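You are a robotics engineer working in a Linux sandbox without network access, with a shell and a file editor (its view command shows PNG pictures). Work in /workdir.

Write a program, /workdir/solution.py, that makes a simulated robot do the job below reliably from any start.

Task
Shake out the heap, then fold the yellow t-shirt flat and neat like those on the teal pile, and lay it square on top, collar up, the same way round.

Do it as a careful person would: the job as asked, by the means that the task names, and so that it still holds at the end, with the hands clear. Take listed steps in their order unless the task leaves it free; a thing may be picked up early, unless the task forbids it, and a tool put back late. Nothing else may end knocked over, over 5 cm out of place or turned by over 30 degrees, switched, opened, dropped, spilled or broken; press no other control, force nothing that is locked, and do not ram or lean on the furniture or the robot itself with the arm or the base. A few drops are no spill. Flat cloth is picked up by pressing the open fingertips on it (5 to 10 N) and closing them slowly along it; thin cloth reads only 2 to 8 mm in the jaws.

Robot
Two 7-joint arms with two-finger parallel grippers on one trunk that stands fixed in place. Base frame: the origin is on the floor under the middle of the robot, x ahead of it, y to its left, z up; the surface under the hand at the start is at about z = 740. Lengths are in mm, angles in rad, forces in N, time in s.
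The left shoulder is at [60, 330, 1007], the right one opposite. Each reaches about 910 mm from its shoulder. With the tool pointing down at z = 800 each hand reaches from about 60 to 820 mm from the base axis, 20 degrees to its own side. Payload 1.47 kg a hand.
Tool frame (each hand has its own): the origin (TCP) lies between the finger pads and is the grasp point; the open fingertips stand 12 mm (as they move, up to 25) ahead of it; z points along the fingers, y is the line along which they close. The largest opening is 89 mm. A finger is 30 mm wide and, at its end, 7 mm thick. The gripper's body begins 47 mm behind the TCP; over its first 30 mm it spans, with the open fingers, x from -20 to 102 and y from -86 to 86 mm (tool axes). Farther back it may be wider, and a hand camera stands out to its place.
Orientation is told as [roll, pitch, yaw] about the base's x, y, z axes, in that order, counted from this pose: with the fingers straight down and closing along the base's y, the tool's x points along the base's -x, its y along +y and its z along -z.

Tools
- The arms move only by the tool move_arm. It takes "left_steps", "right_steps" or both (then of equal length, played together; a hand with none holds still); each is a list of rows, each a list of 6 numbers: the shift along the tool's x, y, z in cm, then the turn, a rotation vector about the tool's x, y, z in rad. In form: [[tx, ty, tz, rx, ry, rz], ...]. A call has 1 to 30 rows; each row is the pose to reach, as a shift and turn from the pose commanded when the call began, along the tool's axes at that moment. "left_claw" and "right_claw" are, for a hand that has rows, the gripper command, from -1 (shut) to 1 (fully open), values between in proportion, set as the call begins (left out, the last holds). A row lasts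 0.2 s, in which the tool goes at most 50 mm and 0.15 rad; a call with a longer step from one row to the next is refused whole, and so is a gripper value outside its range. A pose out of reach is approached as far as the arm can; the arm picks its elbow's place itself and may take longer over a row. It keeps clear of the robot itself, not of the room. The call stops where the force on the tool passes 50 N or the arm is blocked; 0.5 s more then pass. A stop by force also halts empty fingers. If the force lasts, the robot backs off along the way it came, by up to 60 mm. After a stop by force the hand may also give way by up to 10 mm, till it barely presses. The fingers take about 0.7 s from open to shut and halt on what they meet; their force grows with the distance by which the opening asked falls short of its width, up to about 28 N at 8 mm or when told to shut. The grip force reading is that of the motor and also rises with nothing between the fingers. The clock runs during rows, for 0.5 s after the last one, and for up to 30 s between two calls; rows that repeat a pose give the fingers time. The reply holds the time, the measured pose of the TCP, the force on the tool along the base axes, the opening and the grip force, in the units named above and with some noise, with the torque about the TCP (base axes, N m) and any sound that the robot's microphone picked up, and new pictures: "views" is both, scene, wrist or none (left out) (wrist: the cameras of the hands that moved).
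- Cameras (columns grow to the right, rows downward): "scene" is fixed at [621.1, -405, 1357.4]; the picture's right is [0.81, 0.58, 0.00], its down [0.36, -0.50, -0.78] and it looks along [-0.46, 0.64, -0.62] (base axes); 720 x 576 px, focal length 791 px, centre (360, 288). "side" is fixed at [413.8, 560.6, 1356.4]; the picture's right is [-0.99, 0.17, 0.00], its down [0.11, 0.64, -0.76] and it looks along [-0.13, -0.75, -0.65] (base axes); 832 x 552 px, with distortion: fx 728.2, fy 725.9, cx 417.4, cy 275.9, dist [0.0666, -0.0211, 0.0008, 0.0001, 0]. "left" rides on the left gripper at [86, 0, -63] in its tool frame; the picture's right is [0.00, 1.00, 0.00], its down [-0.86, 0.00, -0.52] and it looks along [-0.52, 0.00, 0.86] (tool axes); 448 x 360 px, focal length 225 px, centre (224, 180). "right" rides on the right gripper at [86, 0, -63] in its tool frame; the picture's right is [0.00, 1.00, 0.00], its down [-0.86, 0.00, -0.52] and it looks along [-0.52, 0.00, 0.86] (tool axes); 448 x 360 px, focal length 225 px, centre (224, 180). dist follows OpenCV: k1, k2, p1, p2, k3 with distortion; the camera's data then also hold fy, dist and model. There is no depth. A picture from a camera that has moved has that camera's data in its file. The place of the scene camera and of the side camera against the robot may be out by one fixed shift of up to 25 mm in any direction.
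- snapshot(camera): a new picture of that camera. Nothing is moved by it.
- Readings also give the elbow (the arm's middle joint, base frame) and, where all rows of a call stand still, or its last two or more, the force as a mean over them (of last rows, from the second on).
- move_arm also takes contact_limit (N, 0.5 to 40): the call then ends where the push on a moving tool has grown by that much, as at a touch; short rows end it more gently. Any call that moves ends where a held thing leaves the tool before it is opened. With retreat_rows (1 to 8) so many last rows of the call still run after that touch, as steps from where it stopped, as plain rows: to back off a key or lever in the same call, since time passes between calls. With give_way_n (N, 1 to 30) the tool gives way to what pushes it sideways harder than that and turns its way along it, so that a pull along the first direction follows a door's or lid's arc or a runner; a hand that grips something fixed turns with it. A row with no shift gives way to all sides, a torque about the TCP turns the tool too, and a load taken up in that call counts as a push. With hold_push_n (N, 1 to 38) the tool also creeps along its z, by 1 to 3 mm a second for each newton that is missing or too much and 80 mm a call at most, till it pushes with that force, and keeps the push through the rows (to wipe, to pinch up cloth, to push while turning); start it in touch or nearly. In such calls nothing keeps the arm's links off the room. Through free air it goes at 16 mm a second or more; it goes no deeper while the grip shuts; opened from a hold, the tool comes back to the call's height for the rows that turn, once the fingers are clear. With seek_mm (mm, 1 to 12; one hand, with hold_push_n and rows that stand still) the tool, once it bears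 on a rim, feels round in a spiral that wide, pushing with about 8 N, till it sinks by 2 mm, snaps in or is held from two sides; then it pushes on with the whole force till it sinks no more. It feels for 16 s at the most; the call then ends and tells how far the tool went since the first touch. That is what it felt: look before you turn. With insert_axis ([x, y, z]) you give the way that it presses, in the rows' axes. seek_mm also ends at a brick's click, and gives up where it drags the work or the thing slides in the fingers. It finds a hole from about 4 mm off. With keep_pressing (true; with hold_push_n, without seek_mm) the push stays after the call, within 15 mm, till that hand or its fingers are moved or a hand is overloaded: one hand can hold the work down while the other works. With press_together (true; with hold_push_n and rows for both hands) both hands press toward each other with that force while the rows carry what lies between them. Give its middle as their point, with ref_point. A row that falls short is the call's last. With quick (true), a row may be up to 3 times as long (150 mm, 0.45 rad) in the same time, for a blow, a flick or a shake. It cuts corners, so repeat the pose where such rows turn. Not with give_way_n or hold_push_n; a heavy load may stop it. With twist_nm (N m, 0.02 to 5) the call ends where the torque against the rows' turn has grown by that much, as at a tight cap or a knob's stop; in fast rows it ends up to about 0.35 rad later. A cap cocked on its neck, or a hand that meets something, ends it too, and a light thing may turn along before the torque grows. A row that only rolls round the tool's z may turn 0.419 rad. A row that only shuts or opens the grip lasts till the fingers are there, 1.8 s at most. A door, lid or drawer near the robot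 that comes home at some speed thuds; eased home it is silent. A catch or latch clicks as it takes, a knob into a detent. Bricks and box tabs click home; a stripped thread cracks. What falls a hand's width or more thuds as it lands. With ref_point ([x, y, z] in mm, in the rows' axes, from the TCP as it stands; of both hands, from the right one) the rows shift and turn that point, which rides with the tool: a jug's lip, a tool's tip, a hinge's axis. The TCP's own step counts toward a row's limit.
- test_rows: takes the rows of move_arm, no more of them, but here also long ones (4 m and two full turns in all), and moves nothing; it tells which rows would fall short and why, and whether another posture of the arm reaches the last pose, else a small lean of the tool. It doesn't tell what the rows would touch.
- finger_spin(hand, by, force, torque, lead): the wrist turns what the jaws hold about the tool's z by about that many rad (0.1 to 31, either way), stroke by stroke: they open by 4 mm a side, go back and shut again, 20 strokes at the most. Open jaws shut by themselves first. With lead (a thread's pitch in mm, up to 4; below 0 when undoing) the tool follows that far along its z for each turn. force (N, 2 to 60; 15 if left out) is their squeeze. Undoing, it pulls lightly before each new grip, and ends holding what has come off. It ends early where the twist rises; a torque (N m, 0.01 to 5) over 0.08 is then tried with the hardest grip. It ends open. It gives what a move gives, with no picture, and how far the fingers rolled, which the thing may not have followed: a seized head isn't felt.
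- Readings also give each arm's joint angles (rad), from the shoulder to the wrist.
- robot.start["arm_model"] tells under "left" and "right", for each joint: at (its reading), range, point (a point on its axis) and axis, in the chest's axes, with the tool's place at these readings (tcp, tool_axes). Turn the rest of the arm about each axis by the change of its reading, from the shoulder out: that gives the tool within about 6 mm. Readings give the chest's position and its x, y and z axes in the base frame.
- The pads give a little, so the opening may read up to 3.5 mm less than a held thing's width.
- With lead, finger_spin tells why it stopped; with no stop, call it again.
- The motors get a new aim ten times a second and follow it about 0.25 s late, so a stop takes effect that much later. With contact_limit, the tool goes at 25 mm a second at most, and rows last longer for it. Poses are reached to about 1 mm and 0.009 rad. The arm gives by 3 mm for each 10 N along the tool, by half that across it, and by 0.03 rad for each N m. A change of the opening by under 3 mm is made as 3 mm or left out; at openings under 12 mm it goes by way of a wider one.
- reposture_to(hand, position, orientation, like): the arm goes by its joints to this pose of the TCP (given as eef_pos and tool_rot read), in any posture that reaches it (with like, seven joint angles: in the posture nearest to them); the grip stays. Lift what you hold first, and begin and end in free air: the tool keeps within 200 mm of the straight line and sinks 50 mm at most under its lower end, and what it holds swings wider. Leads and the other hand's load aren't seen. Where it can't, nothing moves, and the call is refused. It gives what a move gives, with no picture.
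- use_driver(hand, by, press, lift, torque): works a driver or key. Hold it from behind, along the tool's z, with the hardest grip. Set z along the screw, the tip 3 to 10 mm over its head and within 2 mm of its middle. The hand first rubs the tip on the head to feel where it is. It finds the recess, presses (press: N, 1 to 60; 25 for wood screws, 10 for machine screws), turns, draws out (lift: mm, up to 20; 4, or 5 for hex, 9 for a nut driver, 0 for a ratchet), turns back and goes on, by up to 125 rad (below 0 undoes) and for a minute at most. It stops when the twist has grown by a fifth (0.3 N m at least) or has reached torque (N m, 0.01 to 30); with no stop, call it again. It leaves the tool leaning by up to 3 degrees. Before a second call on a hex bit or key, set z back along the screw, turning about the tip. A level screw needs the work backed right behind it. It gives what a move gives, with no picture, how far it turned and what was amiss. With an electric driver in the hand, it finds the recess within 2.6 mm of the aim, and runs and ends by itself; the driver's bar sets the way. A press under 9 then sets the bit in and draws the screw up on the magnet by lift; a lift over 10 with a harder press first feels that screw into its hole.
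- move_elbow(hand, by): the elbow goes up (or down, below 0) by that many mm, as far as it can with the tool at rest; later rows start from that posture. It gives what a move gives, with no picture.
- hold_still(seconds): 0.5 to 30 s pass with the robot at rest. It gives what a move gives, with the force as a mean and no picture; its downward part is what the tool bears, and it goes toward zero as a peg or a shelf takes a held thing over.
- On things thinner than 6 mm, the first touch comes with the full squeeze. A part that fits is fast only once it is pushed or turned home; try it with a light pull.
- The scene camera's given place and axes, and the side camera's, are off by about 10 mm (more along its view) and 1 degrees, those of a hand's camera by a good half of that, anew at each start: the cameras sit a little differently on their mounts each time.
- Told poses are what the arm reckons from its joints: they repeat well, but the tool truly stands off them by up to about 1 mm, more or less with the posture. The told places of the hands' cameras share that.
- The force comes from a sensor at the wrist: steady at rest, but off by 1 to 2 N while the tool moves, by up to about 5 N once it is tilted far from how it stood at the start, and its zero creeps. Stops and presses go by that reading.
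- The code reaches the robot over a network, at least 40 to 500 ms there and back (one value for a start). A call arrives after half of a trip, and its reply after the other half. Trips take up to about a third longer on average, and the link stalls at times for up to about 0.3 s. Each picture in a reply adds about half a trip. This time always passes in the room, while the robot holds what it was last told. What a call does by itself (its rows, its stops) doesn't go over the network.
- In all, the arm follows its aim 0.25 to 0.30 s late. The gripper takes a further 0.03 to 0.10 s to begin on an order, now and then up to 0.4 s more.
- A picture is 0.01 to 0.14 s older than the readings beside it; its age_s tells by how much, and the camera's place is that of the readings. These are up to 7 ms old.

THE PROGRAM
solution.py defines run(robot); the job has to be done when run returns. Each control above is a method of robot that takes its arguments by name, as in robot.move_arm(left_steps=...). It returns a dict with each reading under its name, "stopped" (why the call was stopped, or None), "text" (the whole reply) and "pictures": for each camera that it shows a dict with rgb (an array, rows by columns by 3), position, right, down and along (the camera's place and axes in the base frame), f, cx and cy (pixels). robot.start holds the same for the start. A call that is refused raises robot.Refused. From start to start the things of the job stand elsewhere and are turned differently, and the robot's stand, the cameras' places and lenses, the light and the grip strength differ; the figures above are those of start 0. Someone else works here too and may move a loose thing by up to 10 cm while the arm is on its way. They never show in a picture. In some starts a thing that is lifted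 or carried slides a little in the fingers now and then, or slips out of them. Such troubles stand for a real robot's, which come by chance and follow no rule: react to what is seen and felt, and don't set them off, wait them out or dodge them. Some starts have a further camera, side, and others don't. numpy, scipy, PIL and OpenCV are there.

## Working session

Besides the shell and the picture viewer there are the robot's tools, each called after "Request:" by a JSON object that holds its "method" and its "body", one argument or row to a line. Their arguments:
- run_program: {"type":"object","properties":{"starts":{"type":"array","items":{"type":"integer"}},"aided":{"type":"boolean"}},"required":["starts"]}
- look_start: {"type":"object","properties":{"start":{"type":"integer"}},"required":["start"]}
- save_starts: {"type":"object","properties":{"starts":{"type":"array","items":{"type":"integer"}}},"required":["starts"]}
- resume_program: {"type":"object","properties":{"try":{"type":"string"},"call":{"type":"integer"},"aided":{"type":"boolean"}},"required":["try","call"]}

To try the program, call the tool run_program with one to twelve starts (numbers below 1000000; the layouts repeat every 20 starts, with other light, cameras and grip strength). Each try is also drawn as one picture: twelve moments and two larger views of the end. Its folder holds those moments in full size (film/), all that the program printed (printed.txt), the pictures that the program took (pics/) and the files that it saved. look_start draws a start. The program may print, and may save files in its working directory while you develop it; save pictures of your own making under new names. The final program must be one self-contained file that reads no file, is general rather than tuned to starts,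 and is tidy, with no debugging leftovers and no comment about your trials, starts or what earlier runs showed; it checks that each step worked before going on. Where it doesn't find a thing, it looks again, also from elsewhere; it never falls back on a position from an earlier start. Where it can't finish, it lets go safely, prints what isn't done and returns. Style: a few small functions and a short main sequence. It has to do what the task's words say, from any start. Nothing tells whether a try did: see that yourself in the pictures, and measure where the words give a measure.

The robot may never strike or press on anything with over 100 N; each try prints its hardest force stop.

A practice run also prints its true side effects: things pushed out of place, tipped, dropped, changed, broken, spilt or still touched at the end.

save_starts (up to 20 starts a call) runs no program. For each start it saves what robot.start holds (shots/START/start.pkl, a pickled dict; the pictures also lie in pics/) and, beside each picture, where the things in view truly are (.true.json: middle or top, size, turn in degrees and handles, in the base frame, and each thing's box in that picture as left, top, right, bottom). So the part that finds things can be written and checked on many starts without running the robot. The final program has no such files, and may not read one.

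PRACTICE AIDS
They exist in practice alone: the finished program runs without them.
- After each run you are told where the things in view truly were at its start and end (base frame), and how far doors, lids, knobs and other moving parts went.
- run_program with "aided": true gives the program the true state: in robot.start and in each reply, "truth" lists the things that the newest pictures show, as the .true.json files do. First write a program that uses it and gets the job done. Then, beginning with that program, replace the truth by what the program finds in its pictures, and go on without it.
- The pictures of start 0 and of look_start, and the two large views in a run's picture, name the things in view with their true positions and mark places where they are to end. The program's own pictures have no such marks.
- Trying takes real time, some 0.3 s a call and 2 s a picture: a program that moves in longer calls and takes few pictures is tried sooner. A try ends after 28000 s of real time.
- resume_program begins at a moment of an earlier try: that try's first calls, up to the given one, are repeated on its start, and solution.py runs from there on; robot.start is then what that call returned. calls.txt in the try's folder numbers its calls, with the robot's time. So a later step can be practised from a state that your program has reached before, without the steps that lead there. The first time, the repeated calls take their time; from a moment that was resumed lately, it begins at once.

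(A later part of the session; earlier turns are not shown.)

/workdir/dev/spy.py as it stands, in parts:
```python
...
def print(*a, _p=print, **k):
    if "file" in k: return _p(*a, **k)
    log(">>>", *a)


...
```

Request:
{"method": "run_program", "body": {
  "starts": [401,403,404,406,407,408,409,411,412,416,417,418],
  "aided": false
}}

```text
start 401: the program ran to its end; ended at 292 s after 121 calls; force stops 0; side effects: none; picture: runs/031_start401/film.png
truly, at the start (base frame, mm): yellow t-shirt middle [417.0, 41.0, 772.0], its own corners (two of the hem, then the upper outer ends) [[496.0, 46.0, 741.0], [424.0, 37.0, 741.0], [368.0, 139.0, 741.0], [472.0, -36.0, 741.0]], the middle of its top edge [333.0, 63.0, 745.0], 20% lying open; folded teal t-shirt middle [416.0, 542.0, 771.0], turned -96.0 degrees; folded teal t-shirt middle [426.0, 539.0, 750.0], turned -99.0 degrees
truly, at the end (base frame, mm): yellow t-shirt middle [412.0, 548.0, 796.0], its own corners (two of the hem, then the upper outer ends) [[492.0, 574.0, 805.0], [480.0, 474.0, 788.0], [466.0, 569.0, 807.0], [482.0, 564.0, 801.0]], the middle of its top edge [526.0, 532.0, 783.0], 28% lying open; folded teal t-shirt middle [416.0, 542.0, 771.0], turned -96.0 degrees; folded teal t-shirt middle [426.0, 539.0, 750.0], turned -99.0 degrees
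The shirt lies folded on the pile.

start 403: the program ran to its end; ended at 345 s after 123 calls; force stops 0; side effects: none; picture: runs/031_start403/film.png
truly, at the start (base frame, mm): yellow t-shirt middle [423.0, 59.0, 772.0], its own corners (two of the hem, then the upper outer ends) [[344.0, 55.0, 741.0], [416.0, 64.0, 741.0], [472.0, -39.0, 741.0], [368.0, 136.0, 741.0]], the middle of its top edge [507.0, 37.0, 745.0], 20% lying open; folded teal t-shirt middle [396.0, 549.0, 771.0], turned -89.0 degrees; folded teal t-shirt middle [406.0, 553.0, 750.0], turned -92.0 degrees
truly, at the end (base frame, mm): yellow t-shirt middle [394.0, 553.0, 796.0], its own corners (two of the hem, then the upper outer ends) [[471.0, 651.0, 786.0], [448.0, 486.0, 791.0], [431.0, 557.0, 801.0], [434.0, 547.0, 788.0]], the middle of its top edge [510.0, 556.0, 779.0], 29% lying open; folded teal t-shirt middle [396.0, 549.0, 771.0], turned -89.0 degrees; folded teal t-shirt middle [406.0, 553.0, 750.0], turned -92.0 degrees
The shirt lies folded on the pile.

start 404: the program ran to its end; ended at 522 s after 191 calls; force stops 0; side effects: none; picture: runs/031_start404/film.png
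truly, at the start (base frame, mm): yellow t-shirt middle [423.0, 59.0, 772.0], its own corners (two of the hem, then the upper outer ends) [[344.0, 55.0, 741.0], [416.0, 64.0, 741.0], [472.0, -39.0, 741.0], [368.0, 136.0, 741.0]], the middle of its top edge [507.0, 37.0, 745.0], 20% lying open; folded teal t-shirt middle [376.0, 540.0, 771.0], turned -75.0 degrees; folded teal t-shirt middle [386.0, 553.0, 750.0], turned -77.0 degrees
truly, at the end (base frame, mm): yellow t-shirt middle [365.0, 536.0, 795.0], its own corners (two of the hem, then the upper outer ends) [[441.0, 649.0, 791.0], [451.0, 531.0, 791.0], [405.0, 575.0, 791.0], [427.0, 519.0, 800.0]], the middle of its top edge [477.0, 556.0, 783.0], 28% lying open; folded teal t-shirt middle [386.0, 553.0, 750.0], turned -77.0 degrees
The shirt lies folded on the pile.

start 406: the program ran to its end; ended at 518 s after 228 calls; force stops 0; side effects: none; picture: runs/031_start406/film.png
truly, at the start (base frame, mm): yellow t-shirt middle [423.0, 59.0, 772.0], its own corners (two of the hem, then the upper outer ends) [[344.0, 55.0, 741.0], [416.0, 64.0, 741.0], [472.0, -39.0, 741.0], [368.0, 136.0, 741.0]], the middle of its top edge [507.0, 37.0, 745.0], 20% lying open; folded teal t-shirt middle [432.0, 484.0, 771.0], turned -72.0 degrees; folded teal t-shirt middle [441.0, 495.0, 750.0], turned -74.0 degrees
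truly, at the end (base frame, mm): yellow t-shirt middle [432.0, 487.0, 795.0], its own corners (two of the hem, then the upper outer ends) [[500.0, 557.0, 787.0], [525.0, 486.0, 787.0], [442.0, 492.0, 810.0], [455.0, 484.0, 789.0]], the middle of its top edge [542.0, 520.0, 779.0], 26% lying open; folded teal t-shirt middle [432.0, 484.0, 771.0], turned -72.0 degrees; folded teal t-shirt middle [441.0, 495.0, 750.0], turned -74.0 degrees
Setback: the folded shirt differs in size
The shirt lies folded on the pile.

start 407: the program ran to its end; ended at 1007 s after 368 calls; force stops 0; side effects: none; picture: runs/031_start407/film.png
truly, at the start (base frame, mm): yellow t-shirt middle [423.0, 59.0, 772.0], its own corners (two of the hem, then the upper outer ends) [[344.0, 55.0, 741.0], [416.0, 64.0, 741.0], [472.0, -39.0, 741.0], [368.0, 136.0, 741.0]], the middle of its top edge [507.0, 37.0, 745.0], 20% lying open; folded teal t-shirt middle [401.0, 538.0, 771.0], turned -81.0 degrees; folded teal t-shirt middle [412.0, 549.0, 750.0], turned -84.0 degrees
truly, at the end (base frame, mm): yellow t-shirt middle [397.0, 539.0, 795.0], its own corners (two of the hem, then the upper outer ends) [[480.0, 621.0, 786.0], [482.0, 517.0, 795.0], [421.0, 587.0, 801.0], [450.0, 537.0, 786.0]], the middle of its top edge [513.0, 547.0, 783.0], 28% lying open; folded teal t-shirt middle [401.0, 538.0, 771.0], turned -81.0 degrees; folded teal t-shirt middle [412.0, 549.0, 750.0], turned -84.0 degrees
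Setback: the folded shirt differs in size
Setback: the sides are not folded evenly
The shirt lies folded on the pile.

start 408: the program ran to its end; ended at 342 s after 135 calls; force stops 0; side effects: none; picture: runs/031_start408/film.png
truly, at the start (base frame, mm): yellow t-shirt middle [417.0, 41.0, 772.0], its own corners (two of the hem, then the upper outer ends) [[496.0, 46.0, 741.0], [424.0, 37.0, 741.0], [368.0, 139.0, 741.0], [472.0, -36.0, 741.0]], the middle of its top edge [333.0, 63.0, 745.0], 20% lying open; folded teal t-shirt middle [437.0, 517.0, 771.0], turned -70.0 degrees; folded teal t-shirt middle [445.0, 526.0, 750.0], turned -73.0 degrees
truly, at the end (base frame, mm): yellow t-shirt middle [438.0, 513.0, 795.0], its own corners (two of the hem, then the upper outer ends) [[490.0, 601.0, 796.0], [538.0, 472.0, 787.0], [470.0, 493.0, 805.0], [454.0, 555.0, 790.0]], the middle of its top edge [551.0, 548.0, 774.0], 29% lying open; folded teal t-shirt middle [437.0, 516.0, 771.0], turned -70.0 degrees; folded teal t-shirt middle [445.0, 526.0, 750.0], turned -73.0 degrees
The shirt lies folded on the pile.

start 409: the program ran to its end; ended at 399 s after 162 calls; force stops 0; side effects: none; picture: runs/031_start409/film.png
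truly, at the start (base frame, mm): yellow t-shirt middle [417.0, 41.0, 772.0], its own corners (two of the hem, then the upper outer ends) [[496.0, 46.0, 741.0], [424.0, 37.0, 741.0], [368.0, 139.0, 741.0], [472.0, -36.0, 741.0]], the middle of its top edge [333.0, 63.0, 745.0], 20% lying open; folded teal t-shirt middle [430.0, 517.0, 771.0], turned -65.0 degrees; folded teal t-shirt middle [438.0, 523.0, 750.0], turned -68.0 degrees
truly, at the end (base frame, mm): yellow t-shirt middle [419.0, 516.0, 794.0], its own corners (two of the hem, then the upper outer ends) [[477.0, 593.0, 792.0], [528.0, 514.0, 786.0], [460.0, 528.0, 790.0], [483.0, 512.0, 796.0]], the middle of its top edge [533.0, 559.0, 783.0], 28% lying open; folded teal t-shirt middle [430.0, 517.0, 771.0], turned -65.0 degrees; folded teal t-shirt middle [438.0, 523.0, 750.0], turned -68.0 degrees
The shirt lies folded on the pile.

start 411: the program ran to its end; ended at 761 s after 313 calls; force stops 0; side effects: none; picture: runs/031_start411/film.png
truly, at the start (base frame, mm): yellow t-shirt middle [417.0, 41.0, 772.0], its own corners (two of the hem, then the upper outer ends) [[496.0, 45.0, 741.0], [424.0, 36.0, 741.0], [368.0, 139.0, 741.0], [472.0, -36.0, 741.0]], the middle of its top edge [333.0, 63.0, 745.0], 20% lying open; folded teal t-shirt middle [438.0, 480.0, 771.0], turned -87.0 degrees; folded teal t-shirt middle [449.0, 486.0, 750.0], turned -90.0 degrees
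truly, at the end (base frame, mm): yellow t-shirt middle [428.0, 477.0, 795.0], its own corners (two of the hem, then the upper outer ends) [[526.0, 517.0, 783.0], [502.0, 414.0, 786.0], [478.0, 522.0, 802.0], [480.0, 464.0, 803.0]], the middle of its top edge [544.0, 487.0, 783.0], 29% lying open; folded teal t-shirt middle [438.0, 480.0, 771.0], turned -87.0 degrees; folded teal t-shirt middle [449.0, 486.0, 750.0], turned -90.0 degrees
Setback: the cloth is not in the fingers
Setback: the cloth is not in the fingers
Setback: the sides are not folded evenly
The shirt lies folded on the pile.

start 412: the program ran to its end; ended at 661 s after 282 calls; force stops 0; side effects: none; picture: runs/031_start412/film.png
truly, at the start (base frame, mm): yellow t-shirt middle [417.0, 41.0, 772.0], its own corners (two of the hem, then the upper outer ends) [[496.0, 46.0, 741.0], [424.0, 37.0, 741.0], [368.0, 139.0, 741.0], [472.0, -36.0, 741.0]], the middle of its top edge [333.0, 63.0, 745.0], 20% lying open; folded teal t-shirt middle [422.0, 523.0, 771.0], turned -91.0 degrees; folded teal t-shirt middle [432.0, 524.0, 750.0], turned -94.0 degrees
truly, at the end (base frame, mm): yellow t-shirt middle [414.0, 530.0, 794.0], its own corners (two of the hem, then the upper outer ends) [[508.0, 563.0, 788.0], [494.0, 485.0, 791.0], [481.0, 505.0, 797.0], [463.0, 569.0, 793.0]], the middle of its top edge [531.0, 539.0, 783.0], 28% lying open; folded teal t-shirt middle [422.0, 522.0, 771.0], turned -91.0 degrees; folded teal t-shirt middle [432.0, 524.0, 750.0], turned -94.0 degrees
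Setback: the folded shirt sticks out
The shirt lies folded on the pile.

start 416: the program ran to its end; ended at 269 s after 107 calls; force stops 0; side effects: none; picture: runs/031_start416/film.png
truly, at the start (base frame, mm): yellow t-shirt middle [423.0, 59.0, 772.0], its own corners (two of the hem, then the upper outer ends) [[344.0, 55.0, 741.0], [416.0, 64.0, 741.0], [472.0, -39.0, 741.0], [368.0, 136.0, 741.0]], the middle of its top edge [507.0, 37.0, 745.0], 20% lying open; folded teal t-shirt middle [420.0, 537.0, 771.0], turned -87.0 degrees; folded teal t-shirt middle [431.0, 543.0, 750.0], turned -90.0 degrees
truly, at the end (base frame, mm): yellow t-shirt middle [413.0, 538.0, 796.0], its own corners (two of the hem, then the upper outer ends) [[504.0, 612.0, 789.0], [511.0, 504.0, 796.0], [450.0, 565.0, 800.0], [440.0, 507.0, 802.0]], the middle of its top edge [514.0, 531.0, 785.0], 26% lying open; folded teal t-shirt middle [420.0, 537.0, 771.0], turned -87.0 degrees; folded teal t-shirt middle [431.0, 543.0, 750.0], turned -90.0 degrees
The shirt lies folded on the pile.

start 417: the program ran to its end; ended at 305 s after 121 calls; force stops 0; side effects: none; picture: runs/031_start417/film.png
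truly, at the start (base frame, mm): yellow t-shirt middle [423.0, 59.0, 772.0], its own corners (two of the hem, then the upper outer ends) [[344.0, 55.0, 741.0], [416.0, 64.0, 741.0], [472.0, -39.0, 741.0], [368.0, 136.0, 741.0]], the middle of its top edge [507.0, 37.0, 745.0], 20% lying open; folded teal t-shirt middle [422.0, 544.0, 771.0], turned -105.0 degrees; folded teal t-shirt middle [432.0, 545.0, 750.0], turned -108.0 degrees
truly, at the end (base frame, mm): yellow t-shirt middle [424.0, 547.0, 796.0], its own corners (two of the hem, then the upper outer ends) [[530.0, 584.0, 788.0], [469.0, 463.0, 792.0], [448.0, 518.0, 805.0], [452.0, 516.0, 798.0]], the middle of its top edge [530.0, 517.0, 783.0], 27% lying open; folded teal t-shirt middle [422.0, 544.0, 771.0], turned -105.0 degrees; folded teal t-shirt middle [432.0, 545.0, 750.0], turned -108.0 degrees
The shirt lies folded on the pile.

start 418: the program ran to its end; ended at 655 s after 256 calls; force stops 0; side effects: none; picture: runs/031_start418/film.png
truly, at the start (base frame, mm): yellow t-shirt middle [423.0, 59.0, 772.0], its own corners (two of the hem, then the upper outer ends) [[344.0, 55.0, 741.0], [416.0, 64.0, 741.0], [472.0, -39.0, 741.0], [368.0, 136.0, 741.0]], the middle of its top edge [507.0, 37.0, 745.0], 20% lying open; folded teal t-shirt middle [431.0, 557.0, 771.0], turned -97.0 degrees
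truly, at the end (base frame, mm): yellow t-shirt middle [417.0, 561.0, 794.0], its own corners (two of the hem, then the upper outer ends) [[529.0, 639.0, 786.0], [495.0, 481.0, 786.0], [471.0, 599.0, 796.0], [457.0, 512.0, 801.0]], the middle of its top edge [535.0, 557.0, 783.0], 29% lying open
Setback: the sides are not folded evenly
The shirt lies folded on the pile.
```

```bash
cd /workdir/dev; cat t_un.py; python3 t_un.py 031 last
```

```text
"""End states of unaided runs, from their saved pictures."""
from ds import *
import json
exec(open('/workdir/src/d_job.py').read().replace("    worst = max(faults","    return faults\n    worst = max(faults"))
def load(f):
    j=json.load(open(f[:-4]+'.json')); p={k:np.array(v) if isinstance(v,list) else v for k,v in j.items()}; p['rgb']=cv2.imread(f)[...,::-1].copy(); return p
def mount(d,hand):
    p=load(f'{d}/pics/000_{hand}.png')
    cam=np.array([[0,1,0],[-.857,0,-.515],[-.515,0,.857]]); R=Rot.from_matrix(np.array([p['right'],p['down'],p['along']]).T@cam)
    return mount_error(p,p['position']-R.apply([86,0,-63]),R)
def groups(d):
    fs=[f for f in sorted(glob.glob(d+'/pics/*.png')) if not os.path.basename(f).startswith('000') and ('left' in f or 'right' in f)]; out=[]
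    m={h:mount(d,h) for h in HANDS}; T={int(l.split()[0]):float(l.split()[1]) for l in open(d+'/calls.txt') if l[0].isdigit()}
    for f in fs:
        no=int(os.path.basename(f).split('_')[0]); h='left' if 'left' in f else 'right'; p=corrected(load(f),m[h])
        if h=='right': out[-1][2].append(p)
        else: out.append((no,T.get(no,0),[p]))
    return out
if __name__=='__main__':
  ims=[];labs=[]
  for d in sorted(glob.glob(f'/workdir/runs/{sys.argv[1]}_*')):
    G=groups(d); n=d.split('start')[1]
    for i,(no,t,pics) in enumerate(G):
        if len(pics)>1 or i<2 or len(G[i-1][2])>1 or len(G[i-2][2])>1 or (i+1<len(G) and len(G[i+1][2])==1): continue
        if len(sys.argv)>2 and (i==len(G)-1)!=(sys.argv[2]=='last'): continue
        look_at_pile=lambda a,m,p:top_view(G[i-1][2],p); pile=locate_pile(None)
        look_at_pile=lambda a,m,p:top_view(pics,p); faults=check_stack(None,pile)
        sh=find_shirt(look_at_pile(0,0,PILE_TOP+16)); P=pile.local(sh.outline); box,size,out=fit_box(sh,pile)
        print('%s %d t%d lo %s hi %s box %s'%(n,no,t,P.min(0).round(),P.max(0).round(),size.round())+' | '+' '.join('%s %.2f'%(a,v)+'*'*int(v>.85) for a,v in zip('edge teal size out ang col smooth'.split(),faults.values())),'pile',pile.origin.round(),round(np.degrees(pile.angle)))
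        g=np.indices((300,300)).transpose(1,2,0)[...,::-1]*[-1,-1]+150
        uv=((pile.place(g)-MAP_ORIGIN)/CELL).astype(np.float32)
        im=cv2.remap(base(sh),uv[...,1],uv[...,0],cv2.INTER_CUBIC); cv2.rectangle(im,(150-94,150-114),(150+94,150+114),(255,0,255),1); ims.append(im); labs.append('%s t%d %.2f'%(n,t,max(faults.values())))
  cv2.imwrite('/workdir/view/a.jpg',mont(ims,4,380,labs))
401 153 t0 lo [ -94. -112.] hi [104. 119.] box [184. 219.] | edge 0.46 teal 0.00 size 0.63 out 0.54 ang 0.15 col 0.10 smooth 0.26 pile [417. 548.] -6
403 157 t0 lo [ -89. -115.] hi [104. 120.] box [178. 223.] | edge 0.49 teal 0.00 size 0.42 out 0.80 ang 0.04 col 0.30 smooth 0.25 pile [399. 551.] 1
404 233 t0 lo [ -97. -120.] hi [100. 113.] box [184. 217.] | edge 0.33 teal 0.00 size 0.62 out 0.85* ang 0.24 col 0.65 smooth 0.24 pile [377. 538.] 15
406 270 t0 lo [ -86. -108.] hi [ 95. 122.] box [166. 218.] | edge 0.37 teal 0.00 size 0.21 out 0.53 ang 0.25 col 0.25 smooth 0.18 pile [435. 487.] 18
407 422 t0 lo [ -96. -110.] hi [103. 122.] box [182. 220.] | edge 0.45 teal 0.00 size 0.70 out 0.93* ang 0.04 col 0.40 smooth 0.73 pile [401. 539.] 9
408 170 t0 lo [-106. -110.] hi [ 89. 122.] box [179. 222.] | edge 0.57 teal 0.04 size 0.49 out 0.74 ang 0.06 col 0.65 smooth 0.53 pile [438. 519.] 19
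409 200 t0 lo [ -90. -119.] hi [103. 117.] box [179. 223.] | edge 0.45 teal 0.00 size 0.48 out 0.45 ang 0.56 col 0.80 smooth 0.45 pile [429. 518.] 25
411 363 t0 lo [-103. -116.] hi [ 98. 116.] box [186. 219.] | edge 0.46 teal 0.00 size 0.80 out 0.67 ang 0.24 col 0.15 smooth 0.34 pile [439. 481.] 3
412 329 t0 lo [ -87. -115.] hi [107. 118.] box [180. 219.] | edge 0.60 teal 0.00 size 0.47 out 0.54 ang 0.47 col 0.45 smooth 0.53 pile [423. 524.] -2
416 138 t0 lo [ -91. -114.] hi [103. 110.] box [178. 211.] | edge 0.45 teal 0.02 size 0.48 out 0.75 ang 0.29 col 0.80 smooth 0.42 pile [418. 543.] 3
417 155 t0 lo [ -90. -107.] hi [104. 119.] box [181. 213.] | edge 0.47 teal 0.00 size 0.43 out 0.58 ang 0.23 col 0.05 smooth 0.19 pile [426. 547.] -16
418 304 t0 lo [ -97. -119.] hi [104. 112.] box [186. 219.] | edge 0.49 teal 0.00 size 0.77 out 0.53 ang 0.13 col 0.45 smooth 0.37 pile [432. 556.] -8
```

View /workdir/view/a.jpg

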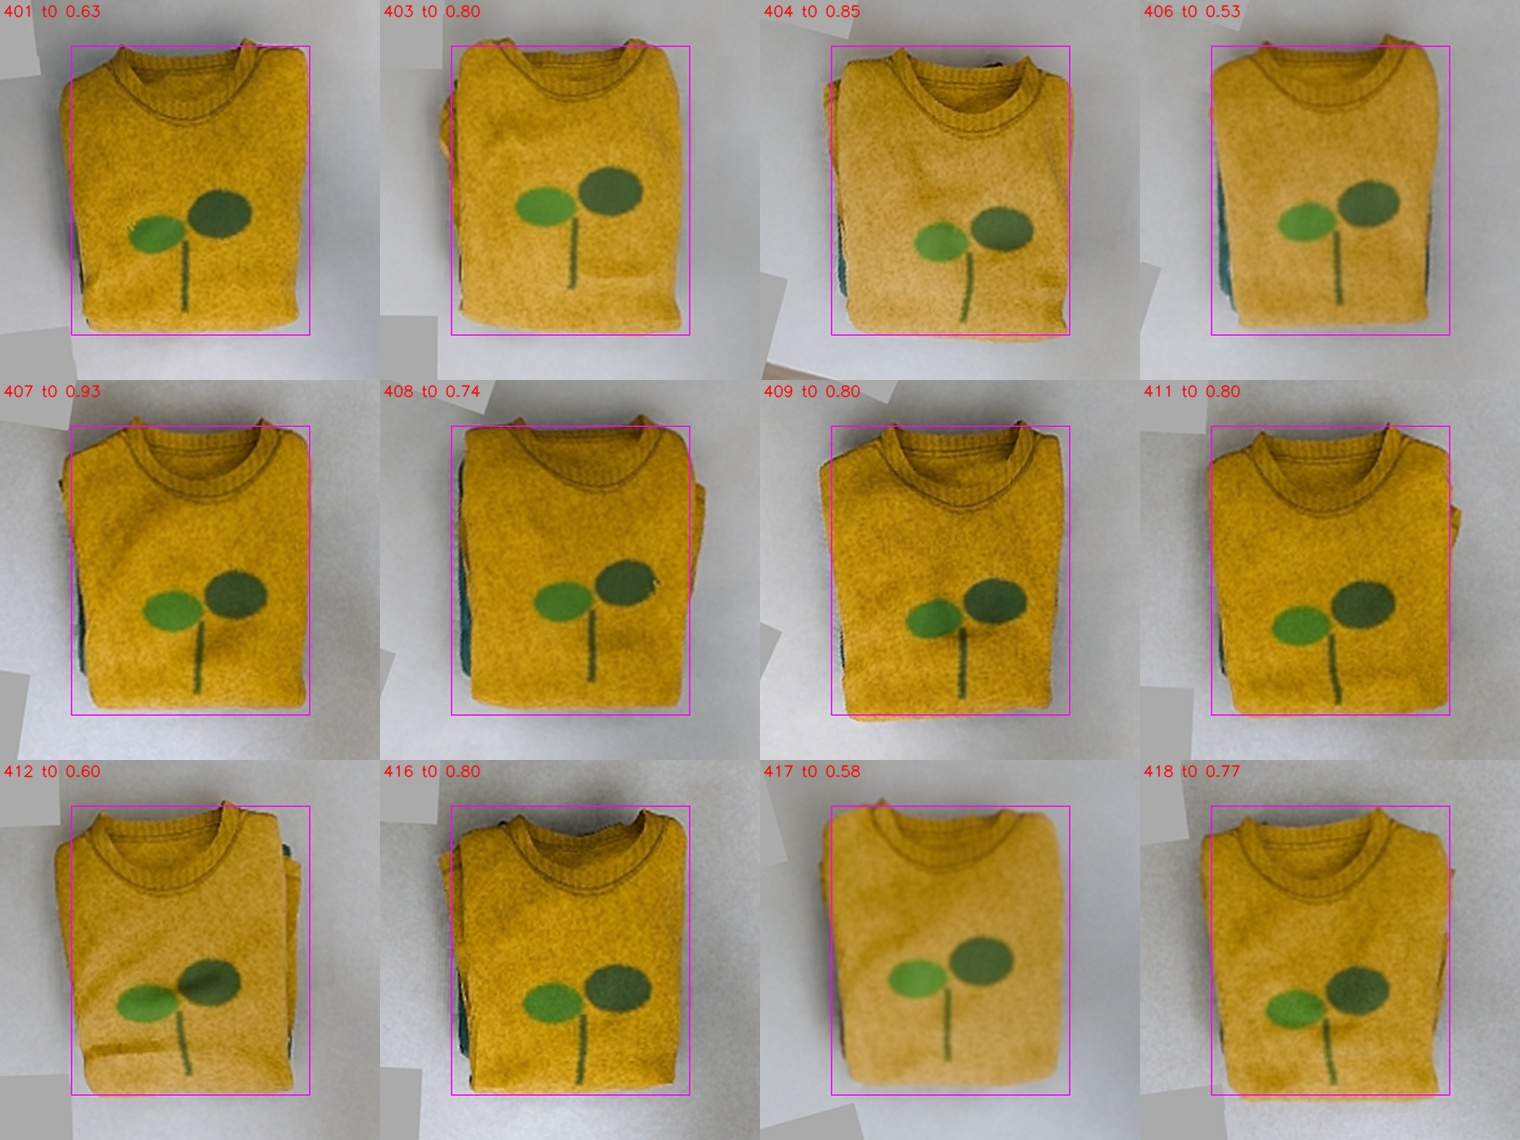

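View /workdir/runs/031_start407/film.png

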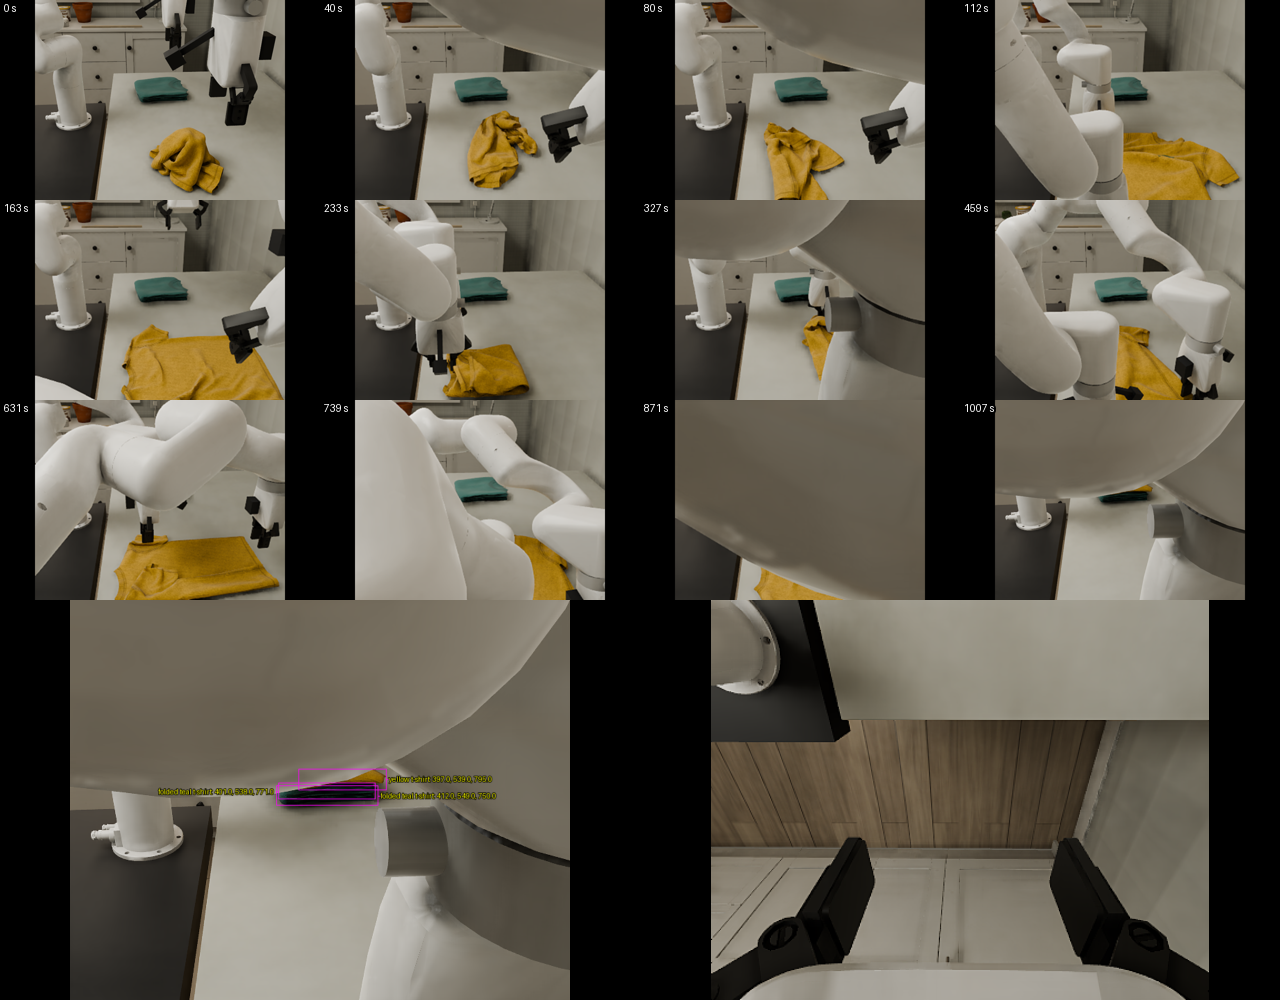

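```bash
cd /workdir; cmp solution.py runs/031_start401/solution.py && echo "same as tested"; grep -n "open(\|truth\|pickle\|spy\|np.load\|imread\|imwrite" solution.py; grep -n "print(" solution.py; grep -n "#" solution.py | cut -c1-170; cd dev; cp ../view/a.jpg ../view/last031.jpg; python3 - <<'E'
import cv2,glob,numpy as np
ims=[]
for d in sorted(glob.glob('/workdir/runs/031_*')):
    f=sorted(glob.glob(d+'/film/*'))
    ims.append((d,[x.split('/')[-1] for x in f][-3:]))
print(ims[:2])
E
for s in 411; do grep -n -i "stop\|left the\|slip\|thud" /workdir/runs/031_start$s/calls.txt | head; done; cat /workdir/runs/031_start411/printed.txt
```

```text
same as tested
727:            print("The shirt lies folded on the pile.")
730:            print("Setback:", trouble)
732:    print("Not done: the shirt does not lie neatly folded on the pile.")
15:# Lengths are in mm, heights count from the table's top.
18:WORK = np.array([450.0, 25.0])              # middle of the free table that both hands reach
21:# Halves of the flat shirt's outline: across from its middle line, and up from its hem.
25:FOLDED = np.array([184.0, 226.0])           # width and length of a folded shirt
26:PACK = FOLDED - [6, 13]                     # the same on the table: it loosens a little as it is carried
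29:MAP_ORIGIN = np.array([150.0, -450.0])      # top-down map of the table: rows along x, columns along y
32:STEP = 2.0                                  # between the points of an outline
34:FINGERTIP = 25.0                            # how far the shut fingertips stand ahead of the TCP
36:FINGER_ROW = 208                            # the open fingers hide the sides of a hand picture below this row
39:TIME_LIMIT = 1600.0                         # after this the job is not begun anew
73:# ---------------------------------------------------------------- seeing
313:# ---------------------------------------------------------------- moving
314:# A pose is [x, y, height, yaw, lean_x, lean_y]: the place of the shut fingertips, and in degrees the hand's
315:# turn and the lean of its fingers from straight down. A stage gives a pose for one hand or for both.
491:# ---------------------------------------------------------------- shaking out
530:    with contextlib.suppress(Trouble):      # the arms may stop short of each other here, which does no harm
585:# ---------------------------------------------------------------- folding
604:    # A drooping sleeve straightens as it is pulled, so its way is measured from the neck.
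606:    # The hem's end is folded a little narrower, so that it stays hidden under the front.
652:# ---------------------------------------------------------------- stacking
666:                middle = box.place((0, 4))      # the collar stands out beyond the box
676:    grips = {"left": (33, 0), "right": (18, 45)}        # how far in from the side, to hold the flaps too, and the lean
677:    aim = Frame(*pile.origin, pile.angle + np.radians(2))        # the pack turns back a little as it settles
692:    top["left"] = arms.in_reach("left", top["left"], 435)       # keeps its shoulder off the dead point, where it is slow
695:    aside = shortfall @ aim.side            # made up for on the way down
[('/workdir/runs/031_start401', ['09_217s.png', '10_259s.png', '11_292s.png']), ('/workdir/runs/031_start403', ['09_259s.png', '10_309s.png', '11_345s.png'])]
Setback: the cloth is not in the fingers
Setback: the cloth is not in the fingers
Setback: the sides are not folded evenly
The shirt lies folded on the pile.
```

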